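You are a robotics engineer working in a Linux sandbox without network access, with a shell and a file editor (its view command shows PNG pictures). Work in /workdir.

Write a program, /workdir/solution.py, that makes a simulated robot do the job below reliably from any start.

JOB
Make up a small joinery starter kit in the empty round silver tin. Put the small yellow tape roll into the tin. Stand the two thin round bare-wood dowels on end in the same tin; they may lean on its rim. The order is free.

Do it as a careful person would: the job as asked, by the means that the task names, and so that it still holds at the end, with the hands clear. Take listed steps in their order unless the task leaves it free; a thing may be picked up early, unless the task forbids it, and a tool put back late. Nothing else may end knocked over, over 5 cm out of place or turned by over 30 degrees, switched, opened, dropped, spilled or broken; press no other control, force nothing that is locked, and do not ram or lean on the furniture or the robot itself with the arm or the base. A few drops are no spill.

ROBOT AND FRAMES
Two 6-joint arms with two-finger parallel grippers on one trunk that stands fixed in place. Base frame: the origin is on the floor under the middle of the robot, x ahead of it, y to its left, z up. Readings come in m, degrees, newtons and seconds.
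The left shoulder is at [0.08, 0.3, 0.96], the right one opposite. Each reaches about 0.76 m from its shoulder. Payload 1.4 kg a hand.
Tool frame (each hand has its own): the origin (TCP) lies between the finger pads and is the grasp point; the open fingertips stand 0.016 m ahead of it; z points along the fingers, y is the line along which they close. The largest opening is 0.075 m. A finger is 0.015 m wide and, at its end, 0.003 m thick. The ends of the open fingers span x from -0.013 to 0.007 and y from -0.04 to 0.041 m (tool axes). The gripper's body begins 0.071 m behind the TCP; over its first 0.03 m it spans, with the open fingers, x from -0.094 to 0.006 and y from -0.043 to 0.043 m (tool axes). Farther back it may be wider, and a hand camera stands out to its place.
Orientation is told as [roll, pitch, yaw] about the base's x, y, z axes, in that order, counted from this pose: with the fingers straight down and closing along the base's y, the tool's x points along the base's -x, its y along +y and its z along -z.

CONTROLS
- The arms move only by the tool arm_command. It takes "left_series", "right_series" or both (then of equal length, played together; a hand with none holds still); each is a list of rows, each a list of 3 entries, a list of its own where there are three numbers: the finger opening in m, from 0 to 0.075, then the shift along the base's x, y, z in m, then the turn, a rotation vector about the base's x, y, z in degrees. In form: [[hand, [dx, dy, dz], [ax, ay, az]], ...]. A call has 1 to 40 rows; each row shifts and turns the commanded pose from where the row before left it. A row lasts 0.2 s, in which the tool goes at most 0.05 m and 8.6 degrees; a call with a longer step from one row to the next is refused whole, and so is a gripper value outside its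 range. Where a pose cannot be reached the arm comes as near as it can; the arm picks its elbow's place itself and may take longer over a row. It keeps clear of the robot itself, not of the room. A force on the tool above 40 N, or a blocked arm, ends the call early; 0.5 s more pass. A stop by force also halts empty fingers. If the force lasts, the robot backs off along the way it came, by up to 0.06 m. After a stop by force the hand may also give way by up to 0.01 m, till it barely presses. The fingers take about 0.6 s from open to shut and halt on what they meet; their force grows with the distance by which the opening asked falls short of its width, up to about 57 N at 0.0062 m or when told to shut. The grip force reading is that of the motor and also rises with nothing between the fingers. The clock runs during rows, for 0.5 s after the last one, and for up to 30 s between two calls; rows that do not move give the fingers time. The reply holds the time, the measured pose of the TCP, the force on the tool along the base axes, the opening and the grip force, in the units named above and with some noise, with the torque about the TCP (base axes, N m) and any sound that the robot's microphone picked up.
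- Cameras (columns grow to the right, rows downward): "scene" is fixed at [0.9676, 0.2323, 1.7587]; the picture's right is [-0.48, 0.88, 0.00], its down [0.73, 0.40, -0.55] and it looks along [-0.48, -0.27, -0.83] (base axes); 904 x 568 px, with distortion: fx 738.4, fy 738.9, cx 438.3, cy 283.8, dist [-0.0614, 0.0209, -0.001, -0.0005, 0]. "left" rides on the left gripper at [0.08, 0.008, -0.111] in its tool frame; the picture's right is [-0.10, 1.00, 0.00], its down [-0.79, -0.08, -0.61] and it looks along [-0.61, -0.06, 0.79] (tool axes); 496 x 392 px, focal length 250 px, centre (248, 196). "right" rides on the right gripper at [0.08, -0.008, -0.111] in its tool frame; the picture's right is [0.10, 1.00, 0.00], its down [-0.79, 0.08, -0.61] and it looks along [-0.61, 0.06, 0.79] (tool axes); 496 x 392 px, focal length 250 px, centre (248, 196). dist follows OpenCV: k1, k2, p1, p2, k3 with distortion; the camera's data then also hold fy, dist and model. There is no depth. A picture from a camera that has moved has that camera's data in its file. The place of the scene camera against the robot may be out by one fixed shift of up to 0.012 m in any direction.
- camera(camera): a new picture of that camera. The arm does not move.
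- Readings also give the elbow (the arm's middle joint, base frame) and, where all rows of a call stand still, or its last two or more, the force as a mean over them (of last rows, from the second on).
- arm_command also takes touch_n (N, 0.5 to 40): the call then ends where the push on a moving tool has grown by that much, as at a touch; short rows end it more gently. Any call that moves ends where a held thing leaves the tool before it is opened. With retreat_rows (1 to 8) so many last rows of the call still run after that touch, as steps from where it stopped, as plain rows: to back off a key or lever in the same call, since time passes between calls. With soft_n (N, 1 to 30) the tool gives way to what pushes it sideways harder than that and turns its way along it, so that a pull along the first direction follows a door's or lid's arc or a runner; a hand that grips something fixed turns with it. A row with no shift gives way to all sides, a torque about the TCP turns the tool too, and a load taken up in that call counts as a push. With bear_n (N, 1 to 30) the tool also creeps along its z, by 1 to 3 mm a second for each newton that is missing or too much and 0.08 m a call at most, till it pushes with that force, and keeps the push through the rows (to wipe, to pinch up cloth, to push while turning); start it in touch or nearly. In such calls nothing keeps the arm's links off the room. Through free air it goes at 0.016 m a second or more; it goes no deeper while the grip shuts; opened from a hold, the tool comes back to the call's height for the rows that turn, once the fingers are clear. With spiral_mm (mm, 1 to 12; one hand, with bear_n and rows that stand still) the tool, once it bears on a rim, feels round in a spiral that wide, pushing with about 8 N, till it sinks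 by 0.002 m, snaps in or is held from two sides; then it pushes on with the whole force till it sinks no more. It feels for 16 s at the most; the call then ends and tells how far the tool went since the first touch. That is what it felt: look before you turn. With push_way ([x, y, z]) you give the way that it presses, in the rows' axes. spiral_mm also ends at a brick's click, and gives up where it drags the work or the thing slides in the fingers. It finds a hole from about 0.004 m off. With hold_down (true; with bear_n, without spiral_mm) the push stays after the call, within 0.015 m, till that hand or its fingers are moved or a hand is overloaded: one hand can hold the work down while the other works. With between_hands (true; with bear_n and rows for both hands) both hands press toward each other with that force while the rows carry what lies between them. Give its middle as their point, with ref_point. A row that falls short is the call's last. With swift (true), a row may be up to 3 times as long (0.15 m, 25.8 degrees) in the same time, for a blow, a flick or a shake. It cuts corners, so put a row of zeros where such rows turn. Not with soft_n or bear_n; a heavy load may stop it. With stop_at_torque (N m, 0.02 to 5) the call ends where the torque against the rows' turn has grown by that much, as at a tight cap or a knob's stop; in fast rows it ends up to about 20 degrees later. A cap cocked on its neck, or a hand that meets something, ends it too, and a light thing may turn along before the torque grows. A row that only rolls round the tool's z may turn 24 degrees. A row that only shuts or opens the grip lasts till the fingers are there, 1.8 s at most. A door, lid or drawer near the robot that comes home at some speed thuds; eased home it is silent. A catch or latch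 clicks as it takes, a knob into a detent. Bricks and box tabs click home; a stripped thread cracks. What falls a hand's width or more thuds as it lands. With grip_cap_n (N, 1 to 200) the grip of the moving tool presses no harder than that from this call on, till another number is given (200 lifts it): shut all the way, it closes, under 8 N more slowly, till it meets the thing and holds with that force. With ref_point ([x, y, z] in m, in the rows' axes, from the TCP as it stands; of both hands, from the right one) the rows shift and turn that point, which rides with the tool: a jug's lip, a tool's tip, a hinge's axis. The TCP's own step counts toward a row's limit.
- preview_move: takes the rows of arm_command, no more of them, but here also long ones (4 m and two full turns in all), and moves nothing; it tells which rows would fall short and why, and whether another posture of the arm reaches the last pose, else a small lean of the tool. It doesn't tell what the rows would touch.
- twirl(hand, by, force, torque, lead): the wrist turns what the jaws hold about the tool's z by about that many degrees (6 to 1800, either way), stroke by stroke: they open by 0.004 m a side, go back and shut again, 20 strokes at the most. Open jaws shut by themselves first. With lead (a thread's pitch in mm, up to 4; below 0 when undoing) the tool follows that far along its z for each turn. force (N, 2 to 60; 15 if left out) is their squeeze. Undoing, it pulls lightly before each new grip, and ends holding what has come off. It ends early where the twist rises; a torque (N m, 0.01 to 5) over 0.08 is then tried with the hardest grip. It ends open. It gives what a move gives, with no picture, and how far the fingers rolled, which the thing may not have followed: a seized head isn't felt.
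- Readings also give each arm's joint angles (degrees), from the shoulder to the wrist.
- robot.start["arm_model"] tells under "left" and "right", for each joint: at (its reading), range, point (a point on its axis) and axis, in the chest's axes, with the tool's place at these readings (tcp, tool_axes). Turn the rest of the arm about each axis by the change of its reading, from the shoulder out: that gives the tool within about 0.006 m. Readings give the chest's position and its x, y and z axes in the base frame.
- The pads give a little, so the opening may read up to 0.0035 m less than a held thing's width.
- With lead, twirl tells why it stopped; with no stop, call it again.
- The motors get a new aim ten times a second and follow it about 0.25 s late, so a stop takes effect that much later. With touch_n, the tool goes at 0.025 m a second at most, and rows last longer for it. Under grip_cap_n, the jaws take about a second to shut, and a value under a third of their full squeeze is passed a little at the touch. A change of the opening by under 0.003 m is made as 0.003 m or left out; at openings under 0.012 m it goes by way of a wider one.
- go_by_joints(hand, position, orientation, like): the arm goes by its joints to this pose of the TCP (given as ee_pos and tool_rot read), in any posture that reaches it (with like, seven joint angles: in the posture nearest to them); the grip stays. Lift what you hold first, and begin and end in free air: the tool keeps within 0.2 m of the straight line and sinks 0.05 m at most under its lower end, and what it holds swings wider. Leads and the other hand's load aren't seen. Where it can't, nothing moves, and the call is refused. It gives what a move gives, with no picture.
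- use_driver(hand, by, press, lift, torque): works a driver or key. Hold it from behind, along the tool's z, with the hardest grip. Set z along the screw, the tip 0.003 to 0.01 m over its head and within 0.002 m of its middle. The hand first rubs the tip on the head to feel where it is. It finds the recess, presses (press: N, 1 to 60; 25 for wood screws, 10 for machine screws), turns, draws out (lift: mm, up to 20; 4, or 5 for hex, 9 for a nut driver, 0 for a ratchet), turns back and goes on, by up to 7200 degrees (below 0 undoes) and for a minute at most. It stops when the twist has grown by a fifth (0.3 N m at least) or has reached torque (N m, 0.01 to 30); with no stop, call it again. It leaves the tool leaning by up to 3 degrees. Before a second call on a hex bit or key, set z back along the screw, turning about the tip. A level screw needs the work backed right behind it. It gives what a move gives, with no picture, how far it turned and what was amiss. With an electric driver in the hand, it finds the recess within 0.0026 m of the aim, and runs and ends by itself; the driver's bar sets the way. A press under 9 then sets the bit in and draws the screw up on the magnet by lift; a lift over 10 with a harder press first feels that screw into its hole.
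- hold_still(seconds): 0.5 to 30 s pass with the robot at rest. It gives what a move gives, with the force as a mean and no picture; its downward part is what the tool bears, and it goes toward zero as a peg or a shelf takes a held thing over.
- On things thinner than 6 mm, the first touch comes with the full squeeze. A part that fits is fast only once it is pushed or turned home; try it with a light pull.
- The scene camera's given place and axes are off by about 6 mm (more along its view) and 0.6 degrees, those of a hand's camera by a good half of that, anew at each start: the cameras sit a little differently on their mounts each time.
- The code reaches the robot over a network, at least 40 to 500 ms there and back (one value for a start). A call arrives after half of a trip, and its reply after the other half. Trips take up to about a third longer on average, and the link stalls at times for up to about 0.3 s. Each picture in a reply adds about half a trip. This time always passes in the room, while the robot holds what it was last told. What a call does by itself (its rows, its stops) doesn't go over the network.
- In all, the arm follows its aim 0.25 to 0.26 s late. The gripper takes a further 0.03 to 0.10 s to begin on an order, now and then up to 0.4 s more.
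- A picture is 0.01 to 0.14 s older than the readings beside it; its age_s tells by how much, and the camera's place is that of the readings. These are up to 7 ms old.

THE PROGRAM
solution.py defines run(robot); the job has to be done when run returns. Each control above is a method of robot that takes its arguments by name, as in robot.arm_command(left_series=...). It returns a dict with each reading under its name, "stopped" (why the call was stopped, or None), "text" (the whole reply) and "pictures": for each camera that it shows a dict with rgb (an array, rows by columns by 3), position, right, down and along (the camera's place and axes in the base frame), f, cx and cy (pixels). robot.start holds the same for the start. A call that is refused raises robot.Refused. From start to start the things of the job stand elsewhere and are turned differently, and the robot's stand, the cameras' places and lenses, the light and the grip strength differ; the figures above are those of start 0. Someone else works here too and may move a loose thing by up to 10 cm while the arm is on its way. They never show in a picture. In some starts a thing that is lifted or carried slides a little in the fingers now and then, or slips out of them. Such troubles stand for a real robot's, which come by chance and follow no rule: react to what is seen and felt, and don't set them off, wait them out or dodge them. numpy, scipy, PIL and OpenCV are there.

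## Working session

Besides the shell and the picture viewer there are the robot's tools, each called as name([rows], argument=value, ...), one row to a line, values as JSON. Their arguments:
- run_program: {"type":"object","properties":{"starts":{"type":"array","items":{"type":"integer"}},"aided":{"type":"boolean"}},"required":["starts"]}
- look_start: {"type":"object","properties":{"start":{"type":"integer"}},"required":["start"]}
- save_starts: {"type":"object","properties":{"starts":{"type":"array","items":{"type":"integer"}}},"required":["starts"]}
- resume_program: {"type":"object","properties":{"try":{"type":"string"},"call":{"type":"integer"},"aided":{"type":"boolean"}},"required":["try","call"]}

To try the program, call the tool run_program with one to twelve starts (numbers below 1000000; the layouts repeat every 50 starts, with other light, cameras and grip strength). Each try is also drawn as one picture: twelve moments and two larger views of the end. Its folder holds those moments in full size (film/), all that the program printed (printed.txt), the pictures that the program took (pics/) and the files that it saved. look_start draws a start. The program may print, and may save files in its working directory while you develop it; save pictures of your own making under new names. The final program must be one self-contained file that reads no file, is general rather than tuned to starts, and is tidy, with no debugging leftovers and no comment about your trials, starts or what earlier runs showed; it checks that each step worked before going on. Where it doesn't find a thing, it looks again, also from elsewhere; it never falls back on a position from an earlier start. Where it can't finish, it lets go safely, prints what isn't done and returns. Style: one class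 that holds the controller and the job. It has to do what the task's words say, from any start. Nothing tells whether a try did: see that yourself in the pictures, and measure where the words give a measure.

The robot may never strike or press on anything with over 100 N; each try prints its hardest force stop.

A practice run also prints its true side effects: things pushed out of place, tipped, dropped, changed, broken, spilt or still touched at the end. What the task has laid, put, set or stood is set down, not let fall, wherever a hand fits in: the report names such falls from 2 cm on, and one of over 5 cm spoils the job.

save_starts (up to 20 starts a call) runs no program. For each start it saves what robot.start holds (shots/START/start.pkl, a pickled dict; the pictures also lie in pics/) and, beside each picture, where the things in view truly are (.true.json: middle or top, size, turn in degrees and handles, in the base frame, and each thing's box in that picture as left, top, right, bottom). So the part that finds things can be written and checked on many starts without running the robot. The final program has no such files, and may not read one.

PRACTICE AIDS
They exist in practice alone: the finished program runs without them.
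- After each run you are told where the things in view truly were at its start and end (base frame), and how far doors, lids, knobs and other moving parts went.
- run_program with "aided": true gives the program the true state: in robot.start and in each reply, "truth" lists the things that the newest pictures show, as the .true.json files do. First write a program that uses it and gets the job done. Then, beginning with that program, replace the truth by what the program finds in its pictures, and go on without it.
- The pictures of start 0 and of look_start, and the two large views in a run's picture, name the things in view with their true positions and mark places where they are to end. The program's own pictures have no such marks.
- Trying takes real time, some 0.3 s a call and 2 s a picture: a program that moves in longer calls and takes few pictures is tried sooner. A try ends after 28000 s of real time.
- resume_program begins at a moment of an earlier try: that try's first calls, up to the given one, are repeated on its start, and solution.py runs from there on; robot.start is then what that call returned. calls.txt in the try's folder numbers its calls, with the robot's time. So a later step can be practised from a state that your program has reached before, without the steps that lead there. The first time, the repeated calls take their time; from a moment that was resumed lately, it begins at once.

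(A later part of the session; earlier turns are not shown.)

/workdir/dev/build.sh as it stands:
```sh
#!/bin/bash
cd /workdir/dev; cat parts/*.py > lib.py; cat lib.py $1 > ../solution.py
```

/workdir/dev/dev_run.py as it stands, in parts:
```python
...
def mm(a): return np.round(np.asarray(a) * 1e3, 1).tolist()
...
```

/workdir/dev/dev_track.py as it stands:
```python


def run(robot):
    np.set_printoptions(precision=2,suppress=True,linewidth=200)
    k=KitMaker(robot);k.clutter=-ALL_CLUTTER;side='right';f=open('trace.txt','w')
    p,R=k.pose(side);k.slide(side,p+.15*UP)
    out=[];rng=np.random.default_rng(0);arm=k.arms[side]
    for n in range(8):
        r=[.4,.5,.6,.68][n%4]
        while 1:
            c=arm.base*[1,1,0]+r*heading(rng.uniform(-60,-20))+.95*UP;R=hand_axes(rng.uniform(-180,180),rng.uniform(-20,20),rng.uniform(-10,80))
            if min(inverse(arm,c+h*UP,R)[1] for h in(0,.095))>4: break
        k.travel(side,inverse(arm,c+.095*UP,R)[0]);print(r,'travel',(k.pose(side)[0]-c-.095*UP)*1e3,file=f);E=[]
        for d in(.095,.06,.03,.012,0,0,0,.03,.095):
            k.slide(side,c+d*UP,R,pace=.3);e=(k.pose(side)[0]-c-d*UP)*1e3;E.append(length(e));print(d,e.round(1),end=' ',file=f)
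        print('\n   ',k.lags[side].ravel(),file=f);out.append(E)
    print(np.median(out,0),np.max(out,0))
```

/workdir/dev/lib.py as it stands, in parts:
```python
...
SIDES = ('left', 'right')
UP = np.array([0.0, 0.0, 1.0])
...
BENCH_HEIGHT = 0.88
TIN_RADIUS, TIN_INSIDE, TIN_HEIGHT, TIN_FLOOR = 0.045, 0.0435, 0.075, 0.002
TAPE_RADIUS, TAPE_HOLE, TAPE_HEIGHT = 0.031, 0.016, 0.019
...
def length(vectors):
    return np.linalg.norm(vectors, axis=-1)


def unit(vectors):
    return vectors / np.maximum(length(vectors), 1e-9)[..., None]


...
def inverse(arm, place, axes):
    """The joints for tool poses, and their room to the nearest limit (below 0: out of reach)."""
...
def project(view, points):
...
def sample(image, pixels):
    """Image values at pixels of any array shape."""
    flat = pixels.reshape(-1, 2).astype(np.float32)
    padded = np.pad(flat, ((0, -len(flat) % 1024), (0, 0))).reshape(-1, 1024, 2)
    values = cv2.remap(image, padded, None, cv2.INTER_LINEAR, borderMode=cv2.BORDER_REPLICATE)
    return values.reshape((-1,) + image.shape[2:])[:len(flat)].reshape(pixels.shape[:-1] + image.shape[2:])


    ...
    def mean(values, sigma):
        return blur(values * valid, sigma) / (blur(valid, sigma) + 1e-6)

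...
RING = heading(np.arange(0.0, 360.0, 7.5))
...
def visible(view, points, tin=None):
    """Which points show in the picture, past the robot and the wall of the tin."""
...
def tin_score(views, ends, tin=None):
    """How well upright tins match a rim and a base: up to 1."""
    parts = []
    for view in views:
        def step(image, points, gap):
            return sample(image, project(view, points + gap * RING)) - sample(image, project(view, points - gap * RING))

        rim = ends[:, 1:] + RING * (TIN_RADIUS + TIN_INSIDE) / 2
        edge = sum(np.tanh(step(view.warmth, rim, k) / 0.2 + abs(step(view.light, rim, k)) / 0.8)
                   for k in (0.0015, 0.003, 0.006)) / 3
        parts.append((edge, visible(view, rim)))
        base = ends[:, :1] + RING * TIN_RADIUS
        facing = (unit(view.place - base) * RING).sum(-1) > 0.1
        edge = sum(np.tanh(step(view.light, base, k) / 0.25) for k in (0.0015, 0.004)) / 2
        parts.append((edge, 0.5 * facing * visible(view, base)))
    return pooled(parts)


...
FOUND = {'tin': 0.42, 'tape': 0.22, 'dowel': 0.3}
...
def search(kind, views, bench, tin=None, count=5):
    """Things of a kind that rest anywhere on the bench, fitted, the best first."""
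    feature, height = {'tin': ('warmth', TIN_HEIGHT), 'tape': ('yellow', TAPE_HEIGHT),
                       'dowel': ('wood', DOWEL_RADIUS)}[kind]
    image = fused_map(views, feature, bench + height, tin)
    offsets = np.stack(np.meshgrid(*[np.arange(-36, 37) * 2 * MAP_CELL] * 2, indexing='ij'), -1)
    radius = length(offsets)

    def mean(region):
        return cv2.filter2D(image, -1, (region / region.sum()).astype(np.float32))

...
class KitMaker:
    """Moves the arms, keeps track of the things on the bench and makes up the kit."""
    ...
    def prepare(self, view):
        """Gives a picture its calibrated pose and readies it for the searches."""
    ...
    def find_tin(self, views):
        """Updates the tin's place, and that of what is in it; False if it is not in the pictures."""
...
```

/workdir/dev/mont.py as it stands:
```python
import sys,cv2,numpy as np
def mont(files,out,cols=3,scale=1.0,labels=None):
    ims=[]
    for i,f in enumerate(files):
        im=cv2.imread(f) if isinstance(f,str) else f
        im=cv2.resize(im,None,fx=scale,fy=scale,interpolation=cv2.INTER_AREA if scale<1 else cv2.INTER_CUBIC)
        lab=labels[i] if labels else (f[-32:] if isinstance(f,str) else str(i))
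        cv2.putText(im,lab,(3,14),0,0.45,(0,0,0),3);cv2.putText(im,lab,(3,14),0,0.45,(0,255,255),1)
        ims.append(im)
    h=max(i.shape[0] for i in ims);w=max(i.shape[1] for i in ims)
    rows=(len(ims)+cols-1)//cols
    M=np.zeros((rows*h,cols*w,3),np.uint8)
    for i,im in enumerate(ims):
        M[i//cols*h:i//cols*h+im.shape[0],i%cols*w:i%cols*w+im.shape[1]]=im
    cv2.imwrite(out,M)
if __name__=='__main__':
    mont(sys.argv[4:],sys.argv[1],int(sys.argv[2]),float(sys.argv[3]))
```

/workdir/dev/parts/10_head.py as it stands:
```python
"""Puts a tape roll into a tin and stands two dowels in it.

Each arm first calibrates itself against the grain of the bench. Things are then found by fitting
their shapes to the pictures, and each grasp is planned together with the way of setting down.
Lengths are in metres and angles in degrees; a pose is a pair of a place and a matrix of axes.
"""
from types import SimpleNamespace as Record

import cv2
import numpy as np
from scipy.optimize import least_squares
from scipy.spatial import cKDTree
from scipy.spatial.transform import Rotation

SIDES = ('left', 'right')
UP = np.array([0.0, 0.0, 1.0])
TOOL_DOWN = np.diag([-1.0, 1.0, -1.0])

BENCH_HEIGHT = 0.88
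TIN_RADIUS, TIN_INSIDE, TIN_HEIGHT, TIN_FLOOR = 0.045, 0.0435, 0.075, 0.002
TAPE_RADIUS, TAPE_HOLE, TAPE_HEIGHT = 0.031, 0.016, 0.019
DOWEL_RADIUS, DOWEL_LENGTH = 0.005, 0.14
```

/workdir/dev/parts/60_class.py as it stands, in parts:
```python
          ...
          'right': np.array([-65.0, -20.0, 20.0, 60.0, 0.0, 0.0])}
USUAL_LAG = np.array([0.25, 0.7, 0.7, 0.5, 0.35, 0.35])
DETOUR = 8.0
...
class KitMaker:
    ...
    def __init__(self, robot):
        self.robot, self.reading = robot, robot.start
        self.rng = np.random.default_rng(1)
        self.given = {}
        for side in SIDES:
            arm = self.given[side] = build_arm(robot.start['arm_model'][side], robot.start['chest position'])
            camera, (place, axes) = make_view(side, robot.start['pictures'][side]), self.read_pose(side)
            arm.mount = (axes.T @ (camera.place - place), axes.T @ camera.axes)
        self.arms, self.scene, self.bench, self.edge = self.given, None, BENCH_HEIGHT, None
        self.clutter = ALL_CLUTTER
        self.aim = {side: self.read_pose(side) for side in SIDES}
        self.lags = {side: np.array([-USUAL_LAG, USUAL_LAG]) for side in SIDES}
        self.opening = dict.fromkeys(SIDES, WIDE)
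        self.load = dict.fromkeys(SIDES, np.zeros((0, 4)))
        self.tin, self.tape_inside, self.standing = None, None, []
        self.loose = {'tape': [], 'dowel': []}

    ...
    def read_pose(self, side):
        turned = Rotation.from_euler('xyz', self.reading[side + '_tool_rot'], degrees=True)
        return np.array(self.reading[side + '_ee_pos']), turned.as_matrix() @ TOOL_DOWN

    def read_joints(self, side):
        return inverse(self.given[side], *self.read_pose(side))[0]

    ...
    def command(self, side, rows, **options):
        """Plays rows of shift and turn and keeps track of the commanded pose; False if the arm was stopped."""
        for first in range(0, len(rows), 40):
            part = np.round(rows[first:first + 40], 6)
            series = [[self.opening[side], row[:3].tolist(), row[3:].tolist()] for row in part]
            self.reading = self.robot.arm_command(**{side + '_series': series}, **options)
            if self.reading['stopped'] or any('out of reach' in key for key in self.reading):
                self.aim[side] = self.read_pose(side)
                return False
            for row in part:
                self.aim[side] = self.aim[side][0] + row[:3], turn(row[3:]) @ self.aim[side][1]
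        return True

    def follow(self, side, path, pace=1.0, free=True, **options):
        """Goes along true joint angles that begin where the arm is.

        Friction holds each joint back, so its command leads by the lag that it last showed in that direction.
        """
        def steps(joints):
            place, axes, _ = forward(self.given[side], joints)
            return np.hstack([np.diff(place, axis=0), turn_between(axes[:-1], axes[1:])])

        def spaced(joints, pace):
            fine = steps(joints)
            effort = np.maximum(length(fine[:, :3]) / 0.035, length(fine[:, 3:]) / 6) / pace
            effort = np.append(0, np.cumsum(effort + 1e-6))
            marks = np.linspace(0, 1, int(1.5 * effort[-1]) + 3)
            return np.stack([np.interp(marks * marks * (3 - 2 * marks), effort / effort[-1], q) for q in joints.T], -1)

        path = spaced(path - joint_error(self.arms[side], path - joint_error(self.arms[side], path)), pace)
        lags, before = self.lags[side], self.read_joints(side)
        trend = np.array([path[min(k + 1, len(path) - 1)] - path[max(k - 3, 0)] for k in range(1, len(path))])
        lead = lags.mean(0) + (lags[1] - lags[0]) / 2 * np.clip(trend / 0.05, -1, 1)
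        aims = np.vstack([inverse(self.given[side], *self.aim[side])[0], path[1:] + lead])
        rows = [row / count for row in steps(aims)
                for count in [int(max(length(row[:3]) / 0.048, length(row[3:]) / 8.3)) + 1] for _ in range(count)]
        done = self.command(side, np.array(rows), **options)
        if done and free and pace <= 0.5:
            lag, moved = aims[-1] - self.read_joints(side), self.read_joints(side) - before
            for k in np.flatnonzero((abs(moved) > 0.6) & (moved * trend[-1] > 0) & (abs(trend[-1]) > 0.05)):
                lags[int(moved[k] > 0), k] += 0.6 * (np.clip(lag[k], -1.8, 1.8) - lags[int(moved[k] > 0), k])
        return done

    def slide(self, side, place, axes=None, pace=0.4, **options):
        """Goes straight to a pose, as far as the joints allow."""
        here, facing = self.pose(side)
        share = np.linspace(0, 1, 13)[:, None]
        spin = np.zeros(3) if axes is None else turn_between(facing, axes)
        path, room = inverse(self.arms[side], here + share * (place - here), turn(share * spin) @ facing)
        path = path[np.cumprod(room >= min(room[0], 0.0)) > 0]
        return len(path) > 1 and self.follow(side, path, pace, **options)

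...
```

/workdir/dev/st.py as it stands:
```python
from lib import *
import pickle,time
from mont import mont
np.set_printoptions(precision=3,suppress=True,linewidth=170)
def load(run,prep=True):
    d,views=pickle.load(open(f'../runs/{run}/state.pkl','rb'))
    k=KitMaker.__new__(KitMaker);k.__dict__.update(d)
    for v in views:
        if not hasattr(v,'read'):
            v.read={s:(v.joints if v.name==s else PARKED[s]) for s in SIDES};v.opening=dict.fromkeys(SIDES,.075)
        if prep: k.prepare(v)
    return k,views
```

View /workdir/dev/m.png

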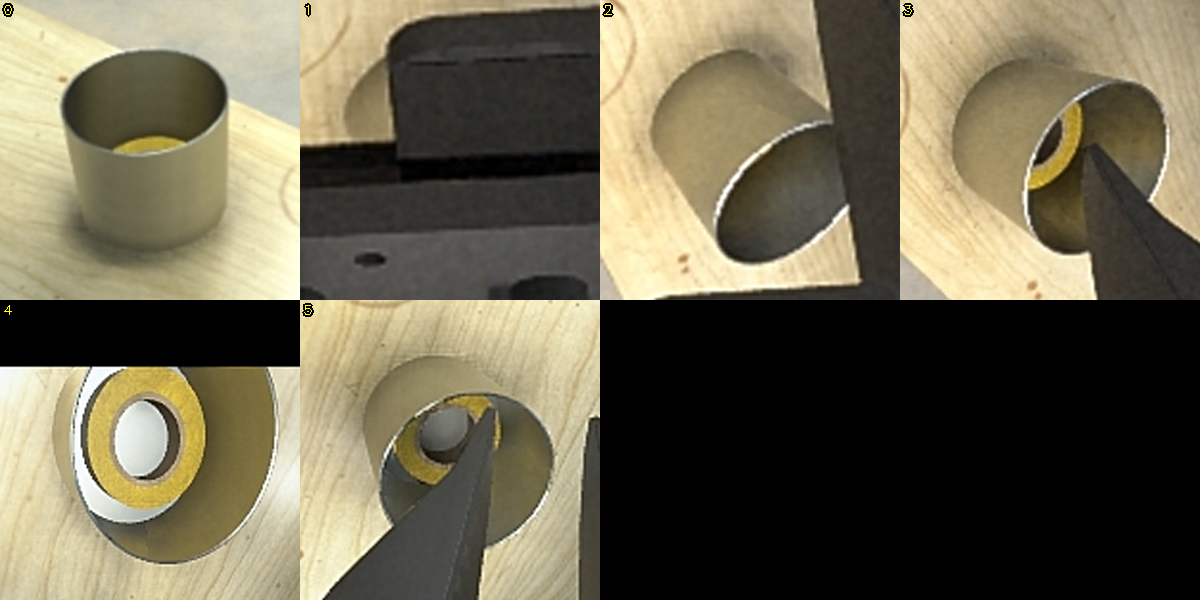

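```bash
cd /workdir/dev; cat > t11.py <<'E'
from st import *
import lib,glob
sets=[]
for f in sorted(glob.glob('../runs/006_start7/snap/*find_tin.pkl')):
    d,a,tr=pickle.load(open(f,'rb'))
    k=KitMaker.__new__(KitMaker);k.__dict__.update(d)
    sets.append((f[-16:-13],k,a[0]))
tin0=sets[4][1].tin
def feats(v,ends):
    rim=ends[1]+RING*(TIN_RADIUS+TIN_INSIDE)/2
    out={}
    S=lambda im,g:sample(im,project(v,rim+g*RING))
    vis=visible(v,rim)
    near=(unit(v.place-ends[0]-RING*TIN_RADIUS)*RING).sum(-1)>0.1
    return vis,near,np.array([[S(im,g) for g in np.arange(-6,6.1,.75)*1e-3] for im in(v.light,v.warmth)])
for name,k,views in [sets[i] for i in(0,4)]:
    for v in views:
        k.prepare(v);vis,near,F=feats(v,tin0)
        if vis.sum()<20: continue
        print(name,v.name,'dist %.2f'%length(v.place-tin0[1]))
        for m,l in((vis&near,'near'),(vis&~near,'far ')):
            if m.sum()>3: print('  ',l,'L',(F[0][:,m].mean(1)-F[0][8,m].mean()).round(2),'\n        W',F[1][:,m].mean(1).round(2))
E
OMP_NUM_THREADS=1 python t11.py
```

```text
147 scene dist 0.91
   near L [-0.47 -0.48 -0.49 -0.5  -0.51 -0.48 -0.38 -0.22  0.    0.19  0.33  0.38  0.4   0.39  0.38  0.38  0.39] 
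        W [0.02 0.02 0.02 0.02 0.02 0.03 0.04 0.06 0.08 0.1  0.13 0.16 0.2  0.24 0.26 0.28 0.29]
   far  L [-0.73 -0.75 -0.76 -0.76 -0.74 -0.66 -0.49 -0.26 -0.    0.22  0.39  0.49  0.53  0.55  0.55  0.55  0.54] 
        W [0.02 0.02 0.02 0.02 0.03 0.04 0.05 0.06 0.08 0.09 0.1  0.12 0.13 0.15 0.16 0.17 0.17]
147 left dist 0.43
   near L [-0.37 -0.39 -0.42 -0.42 -0.41 -0.38 -0.31 -0.17  0.    0.16  0.29  0.38  0.38  0.37  0.35  0.33  0.33] 
        W [0.09 0.09 0.08 0.08 0.08 0.08 0.08 0.09 0.1  0.11 0.13 0.16 0.19 0.23 0.26 0.3  0.32]
   far  L [-0.83 -0.83 -0.78 -0.72 -0.61 -0.49 -0.35 -0.17  0.    0.1   0.16  0.18  0.16  0.12  0.09  0.09  0.08] 
        W [0.11 0.1  0.1  0.1  0.1  0.11 0.12 0.14 0.17 0.22 0.26 0.31 0.38 0.44 0.49 0.52 0.54]
147 left dist 0.36
   near L [-0.58 -0.57 -0.57 -0.58 -0.57 -0.52 -0.38 -0.19  0.    0.13  0.15  0.1   0.05  0.02  0.01  0.02  0.03] 
        W [0.07 0.07 0.07 0.07 0.07 0.07 0.08 0.09 0.1  0.13 0.17 0.23 0.28 0.32 0.35 0.36 0.37]
   far  L [-0.75 -0.76 -0.77 -0.77 -0.74 -0.64 -0.47 -0.23  0.    0.17  0.28  0.32  0.3   0.27  0.24  0.22  0.2 ] 
        W [0.09 0.09 0.09 0.09 0.09 0.1  0.11 0.12 0.14 0.16 0.18 0.21 0.25 0.28 0.31 0.35 0.38]
147 right dist 0.36
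   near L [-0.69 -0.71 -0.73 -0.74 -0.71 -0.61 -0.45 -0.22 -0.    0.12  0.14  0.11  0.07  0.06  0.06  0.07  0.08] 
        W [0.06 0.06 0.06 0.06 0.07 0.07 0.07 0.08 0.08 0.1  0.14 0.19 0.23 0.26 0.29 0.29 0.3 ]
   far  L [-0.54 -0.56 -0.57 -0.58 -0.57 -0.53 -0.42 -0.24 -0.    0.25  0.45  0.58  0.64  0.66  0.66  0.66  0.65] 
        W [0.07 0.08 0.08 0.08 0.09 0.1  0.11 0.11 0.11 0.11 0.11 0.12 0.14 0.16 0.17 0.19 0.2 ]
147 right dist 0.26
   near L [ 0.17  0.17  0.18  0.18  0.17  0.17  0.16  0.13  0.   -0.06 -0.01  0.05  0.05  0.05  0.05  0.05  0.04] 
        W [0.02 0.02 0.02 0.01 0.01 0.01 0.01 0.02 0.05 0.12 0.19 0.26 0.3  0.31 0.31 0.31 0.3 ]
   far  L [-0.04 -0.05 -0.06 -0.06 -0.07 -0.09 -0.12 -0.12  0.    0.22  0.44  0.66  0.75  0.76  0.76  0.75  0.75] 
        W [0.03 0.03 0.03 0.03 0.03 0.04 0.04 0.06 0.09 0.12 0.16 0.18 0.21 0.23 0.25 0.25 0.25]
147 right dist 0.25
   far  L [ 0.24  0.23  0.22  0.2   0.19  0.17  0.16  0.11 -0.    0.01  0.17  0.36  0.46  0.48  0.48  0.48  0.49] 
        W [0.01 0.01 0.01 0.01 0.01 0.01 0.01 0.01 0.03 0.09 0.15 0.19 0.22 0.24 0.24 0.24 0.24]
285 scene dist 0.91
   near L [-0.39 -0.4  -0.39 -0.39 -0.39 -0.36 -0.28 -0.16 -0.    0.14  0.24  0.28  0.29  0.28  0.28  0.28  0.29] 
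        W [0.64 0.64 0.62 0.6  0.56 0.5  0.43 0.35 0.29 0.24 0.23 0.23 0.24 0.26 0.28 0.29 0.3 ]
   far  L [-0.56 -0.57 -0.58 -0.59 -0.58 -0.53 -0.4  -0.22  0.    0.2   0.36  0.45  0.5   0.52  0.52  0.52  0.52] 
        W [0.34 0.33 0.31 0.29 0.27 0.24 0.2  0.16 0.13 0.12 0.12 0.13 0.14 0.15 0.16 0.17 0.17]
285 left dist 0.43
   near L [-0.98 -0.96 -0.9  -0.79 -0.66 -0.49 -0.3  -0.13 -0.    0.09  0.1   0.06  0.02 -0.02 -0.05 -0.06 -0.06] 
        W [0.48 0.45 0.4  0.34 0.28 0.23 0.18 0.16 0.15 0.15 0.17 0.2  0.23 0.27 0.3  0.32 0.33]
   far  L [-0.42 -0.43 -0.44 -0.44 -0.43 -0.4  -0.33 -0.19  0.    0.22  0.41  0.57  0.68  0.74  0.76  0.76  0.76] 
        W [0.12 0.13 0.14 0.15 0.16 0.18 0.2  0.21 0.21 0.19 0.18 0.17 0.17 0.18 0.19 0.21 0.22]
285 left dist 0.35
   near L [-0.79 -0.8  -0.79 -0.76 -0.67 -0.53 -0.34 -0.13  0.    0.02 -0.02 -0.07 -0.09 -0.09 -0.08 -0.07 -0.06] 
        W [0.62 0.6  0.56 0.51 0.43 0.34 0.26 0.2  0.18 0.19 0.23 0.28 0.32 0.35 0.36 0.37 0.37]
   far  L [-0.19 -0.21 -0.22 -0.24 -0.26 -0.27 -0.24 -0.17  0.    0.21  0.43  0.63  0.73  0.75  0.75  0.74  0.72] 
        W [0.47 0.47 0.46 0.46 0.45 0.43 0.41 0.36 0.31 0.25 0.22 0.19 0.2  0.21 0.23 0.25 0.26]
285 right dist 0.24
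   near L [-0.35 -0.41 -0.53 -0.5  -0.29  0.01  0.15  0.12  0.   -0.09 -0.17 -0.18 -0.2  -0.21 -0.22 -0.23 -0.23] 
        W [ 0.46  0.36  0.25  0.13  0.04 -0.   -0.02 -0.02  0.    0.06  0.15  0.24  0.31  0.34  0.34  0.34  0.33]
   far  L [-0.28 -0.28 -0.29 -0.28 -0.28 -0.27 -0.27 -0.19  0.    0.14  0.2   0.22  0.23  0.26  0.26  0.26  0.27] 
        W [0.49 0.49 0.5  0.49 0.47 0.42 0.35 0.3  0.24 0.22 0.21 0.21 0.21 0.21 0.22 0.22 0.22]
285 right dist 0.30
   near L [-0.07 -0.07 -0.07 -0.08 -0.09 -0.09 -0.08 -0.08  0.    0.12  0.24  0.31  0.33  0.33  0.34  0.34  0.35] 
        W [0.3  0.31 0.33 0.36 0.39 0.41 0.41 0.39 0.35 0.31 0.28 0.27 0.29 0.32 0.34 0.34 0.34]
   far  L [-0.22 -0.21 -0.22 -0.22 -0.22 -0.22 -0.2  -0.13  0.    0.13  0.28  0.41  0.48  0.51  0.51  0.51  0.5 ] 
        W [0.34 0.34 0.33 0.32 0.31 0.3  0.27 0.24 0.21 0.18 0.17 0.17 0.19 0.21 0.22 0.23 0.24]
```

```bash
cd /workdir/dev; python - <<'E'
import re
p='parts/40_find.py';s=open(p).read()
old=s[s.index("        rim = ends[:, 1:] + RING * (TIN_RADIUS + TIN_INSIDE) / 2"):s.index("        parts.append((edge, visible(view, rim)))")]
new='''        rim = ends[:, 1:] + RING * (TIN_RADIUS + TIN_INSIDE) / 2
        steps = [(step(view.light, rim, k), step(view.warmth, rim, k)) for k in (0.0015, 0.003, 0.006)]
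        edge = sum(np.tanh(np.hypot(np.maximum(light, -0.3 * light), warmth) / 0.35) for light, warmth in steps) / 3
'''
s=s.replace(old,new)
s=s.replace("{'tin': ('warmth', TIN_HEIGHT)","{'tin': ('light', TIN_HEIGHT)")
open(p,'w').write(s)
E
sed -i 's/0.045, 0.0435, 0.075, 0.002/0.045, 0.0435, 0.075, 0.004/' parts/10_head.py
./build.sh dev_run.py; cat > t11.py <<'E'
from st import *
import lib,glob
lib.FOUND['tin']=0.1
for f in sorted(glob.glob('../runs/006_start7/snap/*find_tin.pkl')):
    d,a,tr=pickle.load(open(f,'rb'))
    k=KitMaker.__new__(KitMaker);k.__dict__.update(d)
    views=[k.prepare(v) for v in a[0]]
    print(f[-16:-13],len(views),[(mm.ends[0][:2].round(4).tolist(),round(float(mm.score),2)) for mm in search('tin',views,k.bench)[:3]])
for s in (0,1,3,6,16):
    k,views=load('005_start%d'%s)
    for sub in (views,views[:1]+views[1::4]):
        print(s,len(sub),[(mm.ends[0][:2].round(4).tolist(),round(float(mm.score),2)) for mm in search('tin',sub,k.bench)[:3]])
E
OMP_NUM_THREADS=1 python t11.py
```

```text
147 7 [([0.4766, -0.1152], 0.83), ([0.7118, -0.3526], 0.25), ([0.3029, 0.3756], 0.22)]
184 7 [([0.4773, -0.1146], 0.82), ([0.7898, 0.4169], 0.53), ([0.8719, -0.4511], 0.39)]
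224 7 [([0.4774, -0.1159], 0.8), ([0.3027, 0.3752], 0.25), ([0.7861, -0.531], 0.22)]
249 4 [([0.4776, -0.116], 0.75), ([0.3026, 0.3753], 0.33), ([0.5434, -0.0572], 0.32)]
285 7 [([0.478, -0.1163], 0.82), ([0.3024, 0.3751], 0.26), ([0.3017, 0.2647], 0.25)]
306 14 [([0.4772, -0.1161], 0.83), ([0.3516, 0.5731], 0.44), ([0.796, 0.4002], 0.44)]
327 21 [([0.4772, -0.1162], 0.82), ([0.796, 0.4002], 0.44), ([0.3026, 0.3753], 0.28)]
349 4 [([0.4767, -0.1138], 0.85), ([0.7157, -0.3413], 0.39), ([0.8118, 0.1116], 0.33)]
359 4 [([0.4766, -0.1143], 0.85), ([0.7057, -0.3622], 0.34), ([0.409, 0.1553], 0.33)]
369 4 [([0.4766, -0.1141], 0.86), ([0.2814, -0.2497], 0.34), ([0.324, 0.1004], 0.32)]
379 4 [([0.4767, -0.1144], 0.87), ([0.3025, 0.3754], 0.33), ([0.3242, 0.1003], 0.31)]
389 4 [([0.4769, -0.1141], 0.86), ([0.7102, -0.3522], 0.41), ([0.3025, 0.3756], 0.33)]
399 4 [([0.4769, -0.1139], 0.85), ([0.7099, -0.3529], 0.36), ([0.4089, 0.1552], 0.34)]
432 7 [([0.4766, -0.1162], 0.82), ([0.324, 0.3731], 0.27), ([0.3014, 0.2756], 0.25)]
453 14 [([0.4769, -0.1161], 0.83), ([0.7939, 0.4081], 0.36), ([0.8315, 0.5058], 0.28)]
474 21 [([0.4769, -0.116], 0.84), ([0.7939, 0.4081], 0.36), ([0.8315, 0.5058], 0.28)]
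508 7 [([0.4769, -0.1159], 0.82), ([0.7968, 0.3917], 0.4), ([0.8728, 0.3444], 0.32)]
529 14 [([0.477, -0.1156], 0.84), ([0.7961, 0.3931], 0.39), ([0.7099, -0.3527], 0.27)]
550 21 [([0.477, -0.116], 0.83), ([0.7961, 0.3933], 0.4), ([0.7179, -0.3514], 0.25)]
0 27 [([0.717, -0.0627], 0.73), ([0.2778, 0.0964], 0.21), ([0.8141, 0.3882], 0.2)]
0 8 [([0.717, -0.0627], 0.72), ([0.4944, 0.1193], 0.26), ([0.2834, 0.0435], 0.23)]
1 27 [([0.475, -0.0072], 0.8), ([0.7957, 0.4452], 0.32), ([0.7978, 0.5697], 0.26)]
1 8 [([0.4748, -0.0073], 0.82), ([0.7965, 0.4497], 0.3), ([0.8023, 0.5631], 0.25)]
3 27 [([0.7004, -0.1254], 0.78), ([0.3621, 0.3664], 0.2), ([0.8907, 0.2943], 0.17)]
3 8 [([0.7001, -0.126], 0.79), ([0.3523, 0.3695], 0.27), ([0.8507, -0.4711], 0.25)]
6 27 [([0.4708, 0.0213], 0.8), ([0.726, 0.465], 0.32), ([0.7266, 0.5199], 0.23)]
6 8 [([0.4709, 0.0212], 0.78), ([0.7271, 0.4743], 0.44), ([0.6055, -0.5411], 0.31)]
16 33 [([0.5089, -0.1386], 0.79), ([0.7903, 0.4502], 0.33), ([0.8632, 0.4051], 0.25)]
16 9 [([0.5085, -0.1381], 0.8), ([0.787, 0.4656], 0.32), ([0.8259, 0.5009], 0.28)]
```

```bash
cd /workdir/dev; cat ../runs/008_start0/trace.txt | cut -c1-260
```

```text
0.4 travel [-1.22 -0.77 -4.3 ]
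0.095 [-0.5  1.2  0.6] 0.06 [-1.5 -0.4 -0.6] 0.03 [ 0.6  1.1 -2.6] 0.012 [-0.6 -0.8 -0.7] 0 [1.3 0.4 1.2] 0 [-0.3 -1.2 -0.8] 0 [ 0.2  1.6 -1.3] 0.03 [-0.8 -1.1 -0.7] 0.095 [ 0.6  1.2 -3.6] 
    [-0.25 -0.63 -0.75 -0.54 -0.35 -0.35  0.25  0.66  0.62  0.51  0.35  0.35]
0.5 travel [-1.34 -0.17 -3.1 ]
0.095 [1.9 1.6 0.6] 0.06 [-1.1 -1.4 -3.6] 0.03 [ 1.7  2.  -1.2] 0.012 [-1.2 -1.  -0.8] 0 [0.8 1.2 0.2] 0 [-0.2 -0.8  1. ] 0 [0.9 0.8 0.5] 0.03 [-0.2 -1.2  0.3] 0.095 [ 0.3  0.3 -0.3] 
    [-0.25 -0.72 -0.7  -0.39 -0.19 -0.35  0.25  0.37  0.44  0.76  0.35  0.35]
0.6 travel [-0.83 -1.31  2.8 ]
0.095 [ 1.1 -0.2 -1.7] 0.06 [-1.2 -1.4  1.5] 0.03 [0.5 0.9 5.2] 0.012 [-1.4 -0.5  2.9] 0 [1.2 0.1 4.9] 0 [-1.7 -0.8  0.5] 0 [0.5 1.8 0. ] 0.03 [ 0.8 -1.9 -2.4] 0.095 [1.5 0.8 0.7] 
    [-0.25 -0.99 -0.42 -0.19 -0.19 -0.35  0.25  0.56  0.31  0.45  0.35  0.35]
0.68 travel [-0.27  1.09  1.2 ]
0.095 [-0.8  0.3  2.3] 0.06 [1.3 0.6 2.6] 0.03 [-1.6 -1.   1.6] 0.012 [0.6 1.5 0.5] 0 [-0.8 -0.3  0.4] 0 [ 1.3  2.1 -4. ] 0 [-1.  -0.4 -2.7] 0.03 [ 1.4  2.2 -2.3] 0.095 [ 0.5 -0.2  0.2] 
    [-0.25 -1.04 -0.65 -0.   -0.19 -0.35  0.25  0.9   0.23  0.78  0.35  0.35]
0.4 travel [-0.14  1.76  2.5 ]
0.095 [ 1.  -0.5 -3.2] 0.06 [ 0.2  1.4 -0.5] 0.03 [-0.2 -0.3 -0.1] 0.012 [2.  0.8 0.3] 0 [-0.5 -0.1  0.7] 0 [1.7 0.8 1.5] 0 [-2.4  1.2 -2.1] 0.03 [ 1.8 -0.7  3.5] 0.095 [0.2 1.  1.3] 
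    [-0.25 -0.54 -0.93 -0.55 -0.19 -0.22  0.25  0.29  0.62  0.93  0.35 -0.02]
0.5 travel [-0.48  0.41 -1.  ]
0.095 [ 2.1 -0.4  5.9] 0.06 [-0.7  0.7  0.1] 0.03 [ 0.1  1.3 -1. ] 0.012 [ 0.5 -0.9  1.3] 0 [ 1.3  2.2 -1.7] 0 [-0.4  0.9 -2. ] 0 [ 1.8 -0.5  1.3] 0.03 [ 1.6  0.  -2.1] 0.095 [ 0.1  1.1 -0.9] 
    [-0.25 -0.78 -0.51 -0.06 -0.19 -0.22  0.25  0.24  0.57  0.54  0.35 -0.02]
0.6 travel [0.88 1.13 3.3 ]
0.095 [-1.2  0.5 -2.6] 0.06 [ 0.4  0.7 -0.1] 0.03 [-0.2  0.  -0.2] 0.012 [-0.7 -0.8  5.9] 0 [0.3 1.5 3.9] 0 [-0.  -1.2  2.2] 0 [-0.   2.   0.4] 0.03 [-0.  -0.8 -3.7] 0.095 [0.9 1.8 0.9] 
    [-0.25 -0.99 -0.58 -0.38 -0.19 -0.22  0.25  0.53  0.4   0.66  0.35 -0.02]
0.68 travel [ 1.02  2.04 -0.1 ]
0.095 [-0.2 -0.1  1.3] 0.06 [0.5 1.  1.3] 0.03 [-0.7 -0.7  2.6] 0.012 [ 1.8  2.1 -0.3] 0 [ 1.  -0.9  0.5] 0 [1.4 0.5 0.8] 0 [ 0.6 -1.   1.2] 0.03 [ 1.3  1.2 -3.5] 0.095 [ 0.   0.2 -0.8] 
    [-0.25 -1.25 -0.52 -0.34 -0.19 -0.22  0.25  0.54  0.31  0.67  0.35 -0.02]
```

```bash
cd /workdir/dev; python - <<'E'
p='parts/60_class.py';s=open(p).read()
old=s[s.index("        lags, before = self.lags[side], self.read_joints(side)"):s.index("    def slide(self")]
new='''        aims = [inverse(self.given[side], *self.aim[side])[0]]
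        sag = np.clip(aims[0] - path[0] - self.trend[side] * FRICTION_LAG, -1.0, 1.0)
        mark = path[0]
        for joints in path[1:]:
            moved = abs(joints - mark) > 0.1
            self.trend[side], mark = np.where(moved, np.sign(joints - mark), self.trend[side]), np.where(moved, joints, mark)
            fade = np.exp(-abs(joints - path[0]).max() / 10)
            aims.append(joints + fade * sag + self.trend[side] * FRICTION_LAG)
        rows = [row / count for row in steps(np.array(aims))
                for count in [int(max(length(row[:3]) / 0.048, length(row[3:]) / 8.3)) + 1] for _ in range(count)]
        return self.command(side, np.array(rows), **options)

'''
s=s.replace(old,new)
s=s.replace("USUAL_LAG = np.array([0.25, 0.7, 0.7, 0.5, 0.35, 0.35])","FRICTION_LAG = np.array([0.2, 0.65, 0.5, 0.4, 0.25, 0.25])")
s=s.replace("self.lags = {side: np.array([-USUAL_LAG, USUAL_LAG]) for side in SIDES}","self.trend = {side: np.zeros(6) for side in SIDES}")
s=s.replace("pace=1.0, free=True, **options","pace=1.0, **options")
s=s.replace("""                self.aim[side] = self.read_pose(side)
                return False""","""                self.aim[side], self.trend[side] = self.read_pose(side), np.zeros(6)
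                return False""")
s=s.replace("so its command leads by the lag that it last showed in that direction.","so its command leads in the direction that it goes.")
open(p,'w').write(s)
p='dev_track.py';s=open(p).read()
s=s.replace("+.95*UP","+1.0*UP").replace("print('\\n   ',k.lags[side].ravel(),file=f)","print(file=f)")
open(p,'w').write(s)
E
./build.sh dev_track.py
```

```text
(no output)
```

run_program(starts=[0,7], aided=true)

```text
start 0: the program ran to its end; ended at 142 s after 81 calls; force stops 0; side effects: none; picture: runs/009_start0/film.png
truly, at the start (base frame, m): insulating tape middle [0.711, -0.218, 0.889], turned -136.0 degrees; scrap tin middle [0.71, -0.065, 0.918], turned 69.0 degrees; beech dowel middle [0.582, 0.242, 0.885], turned 21.0 degrees; beech dowel middle [0.593, 0.095, 0.885], turned 166.0 degrees; pencil middle [0.595, -0.45, 0.884], turned -90.0 degrees; blast gate middle [0.569, 0.53, 0.64], slid to 0.0 (shut 0.0, open 0.07)
truly, at the end (base frame, m): insulating tape middle [0.711, -0.218, 0.889], turned -136.0 degrees; scrap tin middle [0.71, -0.065, 0.918], turned 69.0 degrees; beech dowel middle [0.582, 0.242, 0.885], turned 21.0 degrees; beech dowel middle [0.593, 0.095, 0.885], turned 166.0 degrees; pencil middle [0.595, -0.45, 0.884], turned -90.0 degrees; moisture meter middle [0.845, -0.406, 0.893], turned -90.0 degrees; meter switch middle [0.845, -0.359, 0.91], slid to 0.0 (shut 0.0, open 0.012); blast gate middle [0.569, 0.53, 0.64], slid to 0.0 (shut 0.0, open 0.07); hardwood sample board middle [1.0, -0.46, 0.891], turned -87.0 degrees
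truly, parts that move: blast gate slides from 0 (shut) to 70 (open) mm: 0 at the start, 0 to 0 on the way, 0 at the end; meter switch slides from 0 (shut) to 12 (open) mm: 0 at the start, 0 to 0 on the way, 0 at the end
[2.05 2.42 1.78 1.54 1.68 1.48 1.69 1.41 1.29] [9.36 4.45 3.07 3.84 4.12 2.76 6.45 3.71 1.67]

start 7: the program ran to its end; ended at 147 s after 81 calls; force stops 0; side effects: none; picture: runs/009_start7/film.png
truly, at the start (base frame, m): insulating tape middle [0.504, -0.29, 0.889], turned 127.0 degrees; scrap tin middle [0.477, -0.112, 0.918], turned -111.0 degrees; beech dowel middle [0.435, 0.143, 0.885], turned -152.0 degrees; beech dowel middle [0.576, 0.069, 0.885], turned 125.0 degrees; pencil middle [0.445, -0.45, 0.884], turned -90.0 degrees; blast gate middle [0.419, 0.53, 0.64], slid to 0.0 (shut 0.0, open 0.07); meter switch middle [0.695, -0.359, 0.91], slid to 0.0 (shut 0.0, open 0.012); moisture meter middle [0.695, -0.406, 0.893], turned -90.0 degrees
truly, at the end (base frame, m): insulating tape middle [0.504, -0.29, 0.889], turned 127.0 degrees; scrap tin middle [0.477, -0.112, 0.918], turned -111.0 degrees; beech dowel middle [0.435, 0.143, 0.885], turned -152.0 degrees; beech dowel middle [0.576, 0.069, 0.885], turned 125.0 degrees; sanding block middle [0.72, -0.66, 0.895], turned -10.0 degrees; tape measure middle [0.71, -0.79, 0.913], turned -60.0 degrees; moisture meter middle [0.695, -0.406, 0.893], turned -90.0 degrees; hardwood sample board middle [0.85, -0.46, 0.891], turned -87.0 degrees; meter switch middle [0.695, -0.359, 0.91], slid to 0.0 (shut 0.0, open 0.012); pencil middle [0.445, -0.45, 0.884], turned -90.0 degrees; blast gate middle [0.419, 0.53, 0.64], slid to 0.0 (shut 0.0, open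 0.07); oil pot middle [1.06, -0.66, 0.915], turned -90.0 degrees
truly, parts that move: blast gate slides from 0 (shut) to 70 (open) mm: 0 at the start, 0 to 0 on the way, 0 at the end; meter switch slides from 0 (shut) to 12 (open) mm: 0 at the start, 0 to 0 on the way, 0 at the end
[1.54 1.72 1.64 1.75 1.72 1.8  1.94 2.06 1.77] [3.42 4.51 2.73 3.35 3.92 4.06 3.86 6.54 2.51]
```

```bash
cd /workdir/dev; cat ../runs/009_start*/trace.txt | cut -c1-260
```

```text
0.4 travel [ 0.58 -1.27  1.3 ]
0.095 [-1.2  1.  -0.5] 0.06 [-0.1  0.1 -0.4] 0.03 [-0.1 -0.9 -0.3] 0.012 [-0.   1.5 -0.9] 0 [-0.8 -1.1  1.6] 0 [0.9 0.4 0.4] 0 [-1.2  0.3 -1.5] 0.03 [ 0.7  0.3 -1.1] 0.095 [-0.4 -0.5 -1.1] 
0.5 travel [-0.44  0.33 -1.2 ]
0.095 [-0.   0.6 -0.4] 0.06 [-0.  -0.5 -0.8] 0.03 [-0.2  0.6 -1.8] 0.012 [ 0.5 -0.2 -1.6] 0 [-0.   0.5  0.4] 0 [-0.5 -0.3  0.2] 0 [-0.2 -0.3 -1.1] 0.03 [ 0.8 -0.1  0.4] 0.095 [-0.   0.5 -1.2] 
0.6 travel [-1.43 -3.61  2.9 ]
0.095 [ 1.5  3.4 -8.6] 0.06 [ 0.4  0.3 -2.7] 0.03 [ 0.2 -0.4 -1.2] 0.012 [-0.6  0.3 -1.6] 0 [-0.2 -1.3  3.9] 0 [-0.3  0.1 -2.3] 0 [ 0.1  0.2 -1.3] 0.03 [ 0.3 -0.7 -0.8] 0.095 [0.6 0.9 0.6] 
0.68 travel [ 0.33  0.19 -1.7 ]
0.095 [ 0.2 -0.3  0.1] 0.06 [ 0.2 -1.7 -3.7] 0.03 [-1.  -0.  -1.6] 0.012 [-1.   0.3  3.7] 0 [-0.6 -1.3  0.9] 0 [ 0.1  0.2 -1.5] 0 [ 0.  -0.2 -1.4] 0.03 [-0.4 -0.8 -3.6] 0.095 [-0.1 -0.3  1.4] 
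0.4 travel [-0.04  0.26 -0.9 ]
0.095 [0.4 0.5 0.2] 0.06 [-0.7 -0.4  1.7] 0.03 [ 0.7 -0.8 -2.5] 0.012 [ 0.3 -1.  -0.9] 0 [ 1.5  1.8 -1.8] 0 [-1.  -0.5  2.5] 0 [-2.9  1.7 -5.5] 0.03 [ 1.9 -1.1  2.6] 0.095 [ 0.5  0.1 -1.6] 
0.5 travel [ 0.32 -0.09 -3.1 ]
0.095 [ 1.1 -0.8  3.5] 0.06 [-1.  -0.8 -2. ] 0.03 [ 0.6  1.  -1.2] 0.012 [ 1.   0.  -0.3] 0 [ 0.6 -1.2 -0.7] 0 [-0.9  1.5  0.1] 0 [ 0.3 -0.7 -0.1] 0.03 [ 1.1  0.9 -0.3] 0.095 [0.4 0.  0.3] 
0.6 travel [ 1.78 -0.27  1.9 ]
0.095 [ 1.1 -0.6  2.7] 0.06 [ 1.   0.6 -4.3] 0.03 [ 0.2 -0.7  0.3] 0.012 [-0.8 -0.5 -0.3] 0 [0.6 0.7 1.4] 0 [-1.1 -0.4 -0.4] 0 [ 2.3  0.8 -1. ] 0.03 [ 0.8 -0.6 -0.5] 0.095 [ 0.7 -0.2  0.1] 
0.68 travel [0.52 1.54 0.2 ]
0.095 [ 0.2 -0.4  2.4] 0.06 [-0.9 -1.5 -1.8] 0.03 [0.  1.6 2.6] 0.012 [-0.2 -0.6 -0.7] 0 [ 0.5 -1.2 -0.2] 0 [ 0.9  0.9 -0.6] 0 [ 0.1  1.1 -3.2] 0.03 [ 1.  -0.5 -2.5] 0.095 [ 0.3 -1.3  0.7] 
0.4 travel [ 2.98  0.23 -2.4 ]
0.095 [-1.  -0.8  1.9] 0.06 [ 0.1  0.9 -1.5] 0.03 [-0.1  1.4 -0.3] 0.012 [-0.7 -0.8 -0.7] 0 [0.9 0.9 3.7] 0 [-0.3 -1.1 -3.9] 0 [-0.5  0.3  1.3] 0.03 [ 1.4 -0.8 -1.3] 0.095 [ 0.4 -1.2 -1.3] 
0.5 travel [-0.74  0.93 -1.9 ]
0.095 [ 1.  -0.8  1.4] 0.06 [ 0.4 -0.7 -1.5] 0.03 [-0.5 -0.3 -0.7] 0.012 [ 0.6  0.8 -2. ] 0 [-1.  -1.7 -1.3] 0 [-0.1  1.5 -2. ] 0 [0.7 0.  3.8] 0.03 [ 0.2 -0.9 -0.5] 0.095 [ 0.3  0.3 -1.5] 
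0.6 travel [-0.33 -0.71  0.3 ]
0.095 [ 0.8 -0.5  0.3] 0.06 [-1.4 -1.5 -4. ] 0.03 [ 0.5  1.4 -2.3] 0.012 [-0.5 -1.5  1.4] 0 [-0.2  0.6 -3.5] 0 [-0.8 -0.6  0.3] 0 [-0.  -1.4  2. ] 0.03 [1.1 1.2 1.6] 0.095 [-0.5 -0.7  1.1] 
0.68 travel [ 0.53  0.69 -6.6 ]
0.095 [ 0.7 -0.5  0.8] 0.06 [-0.8 -0.5 -4.3] 0.03 [-0.3 -0.2 -0.3] 0.012 [-0.2 -0.3  2.9] 0 [-0.3 -1.3  0.1] 0 [ 0.6  0.9 -3.1] 0 [-0.5  0.2 -1. ] 0.03 [ 1.5 -0.  -3.6] 0.095 [-0.3 -0.3  1.3] 
0.4 travel [ 0.66 -1.94 -0.1 ]
0.095 [ 0.5  0.2 -0.6] 0.06 [-0.   0.9  1.3] 0.03 [-0.1 -0.6 -2.3] 0.012 [ 2.   0.4 -2.7] 0 [0.1 0.5 1. ] 0 [-0.3  0.3  0.1] 0 [-0.4  0.4 -2.6] 0.03 [ 0.4 -0.5  1. ] 0.095 [ 0.7 -0.1 -2. ] 
0.5 travel [ 1.82 -0.59 -3.8 ]
0.095 [-1.2 -0.1 -0.3] 0.06 [ 0.7  0.4 -0.8] 0.03 [ 0.5 -0.4 -1.7] 0.012 [ 0.3  0.9 -0.5] 0 [-0.1 -0.6  0.3] 0 [-0.7  1.2 -2.8] 0 [ 0.1 -1.2  0.5] 0.03 [ 0.3 -0.5  0.7] 0.095 [ 0.4  0.8 -1.5] 
0.6 travel [ 1.38 -0.87  3.4 ]
0.095 [-0.3 -0.1 -3. ] 0.06 [ 0.2 -1.1 -4.2] 0.03 [ 0.1  0.6 -1.3] 0.012 [-0.   0.2 -1.3] 0 [ 0.1  0.6 -2. ] 0 [ 0.1 -0.3 -0.3] 0 [-0.2  0.   0.8] 0.03 [ 1.3 -0.4  1.6] 0.095 [ 1.7 -0.3  0.9] 
0.68 travel [-0.28 -1.56 -5.6 ]
0.095 [ 0.5 -1.4 -3.1] 0.06 [ 0.5 -0.9  0.8] 0.03 [0.6 0.7 1.7] 0.012 [-0.4 -0.9 -1. ] 0 [0.1 1.1 0.7] 0 [ 0.1  0.9 -0.5] 0 [-0.4 -2.9  0.3] 0.03 [ 1.2  1.2 -6.3] 0.095 [-0.9 -1.1  2.1] 
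```

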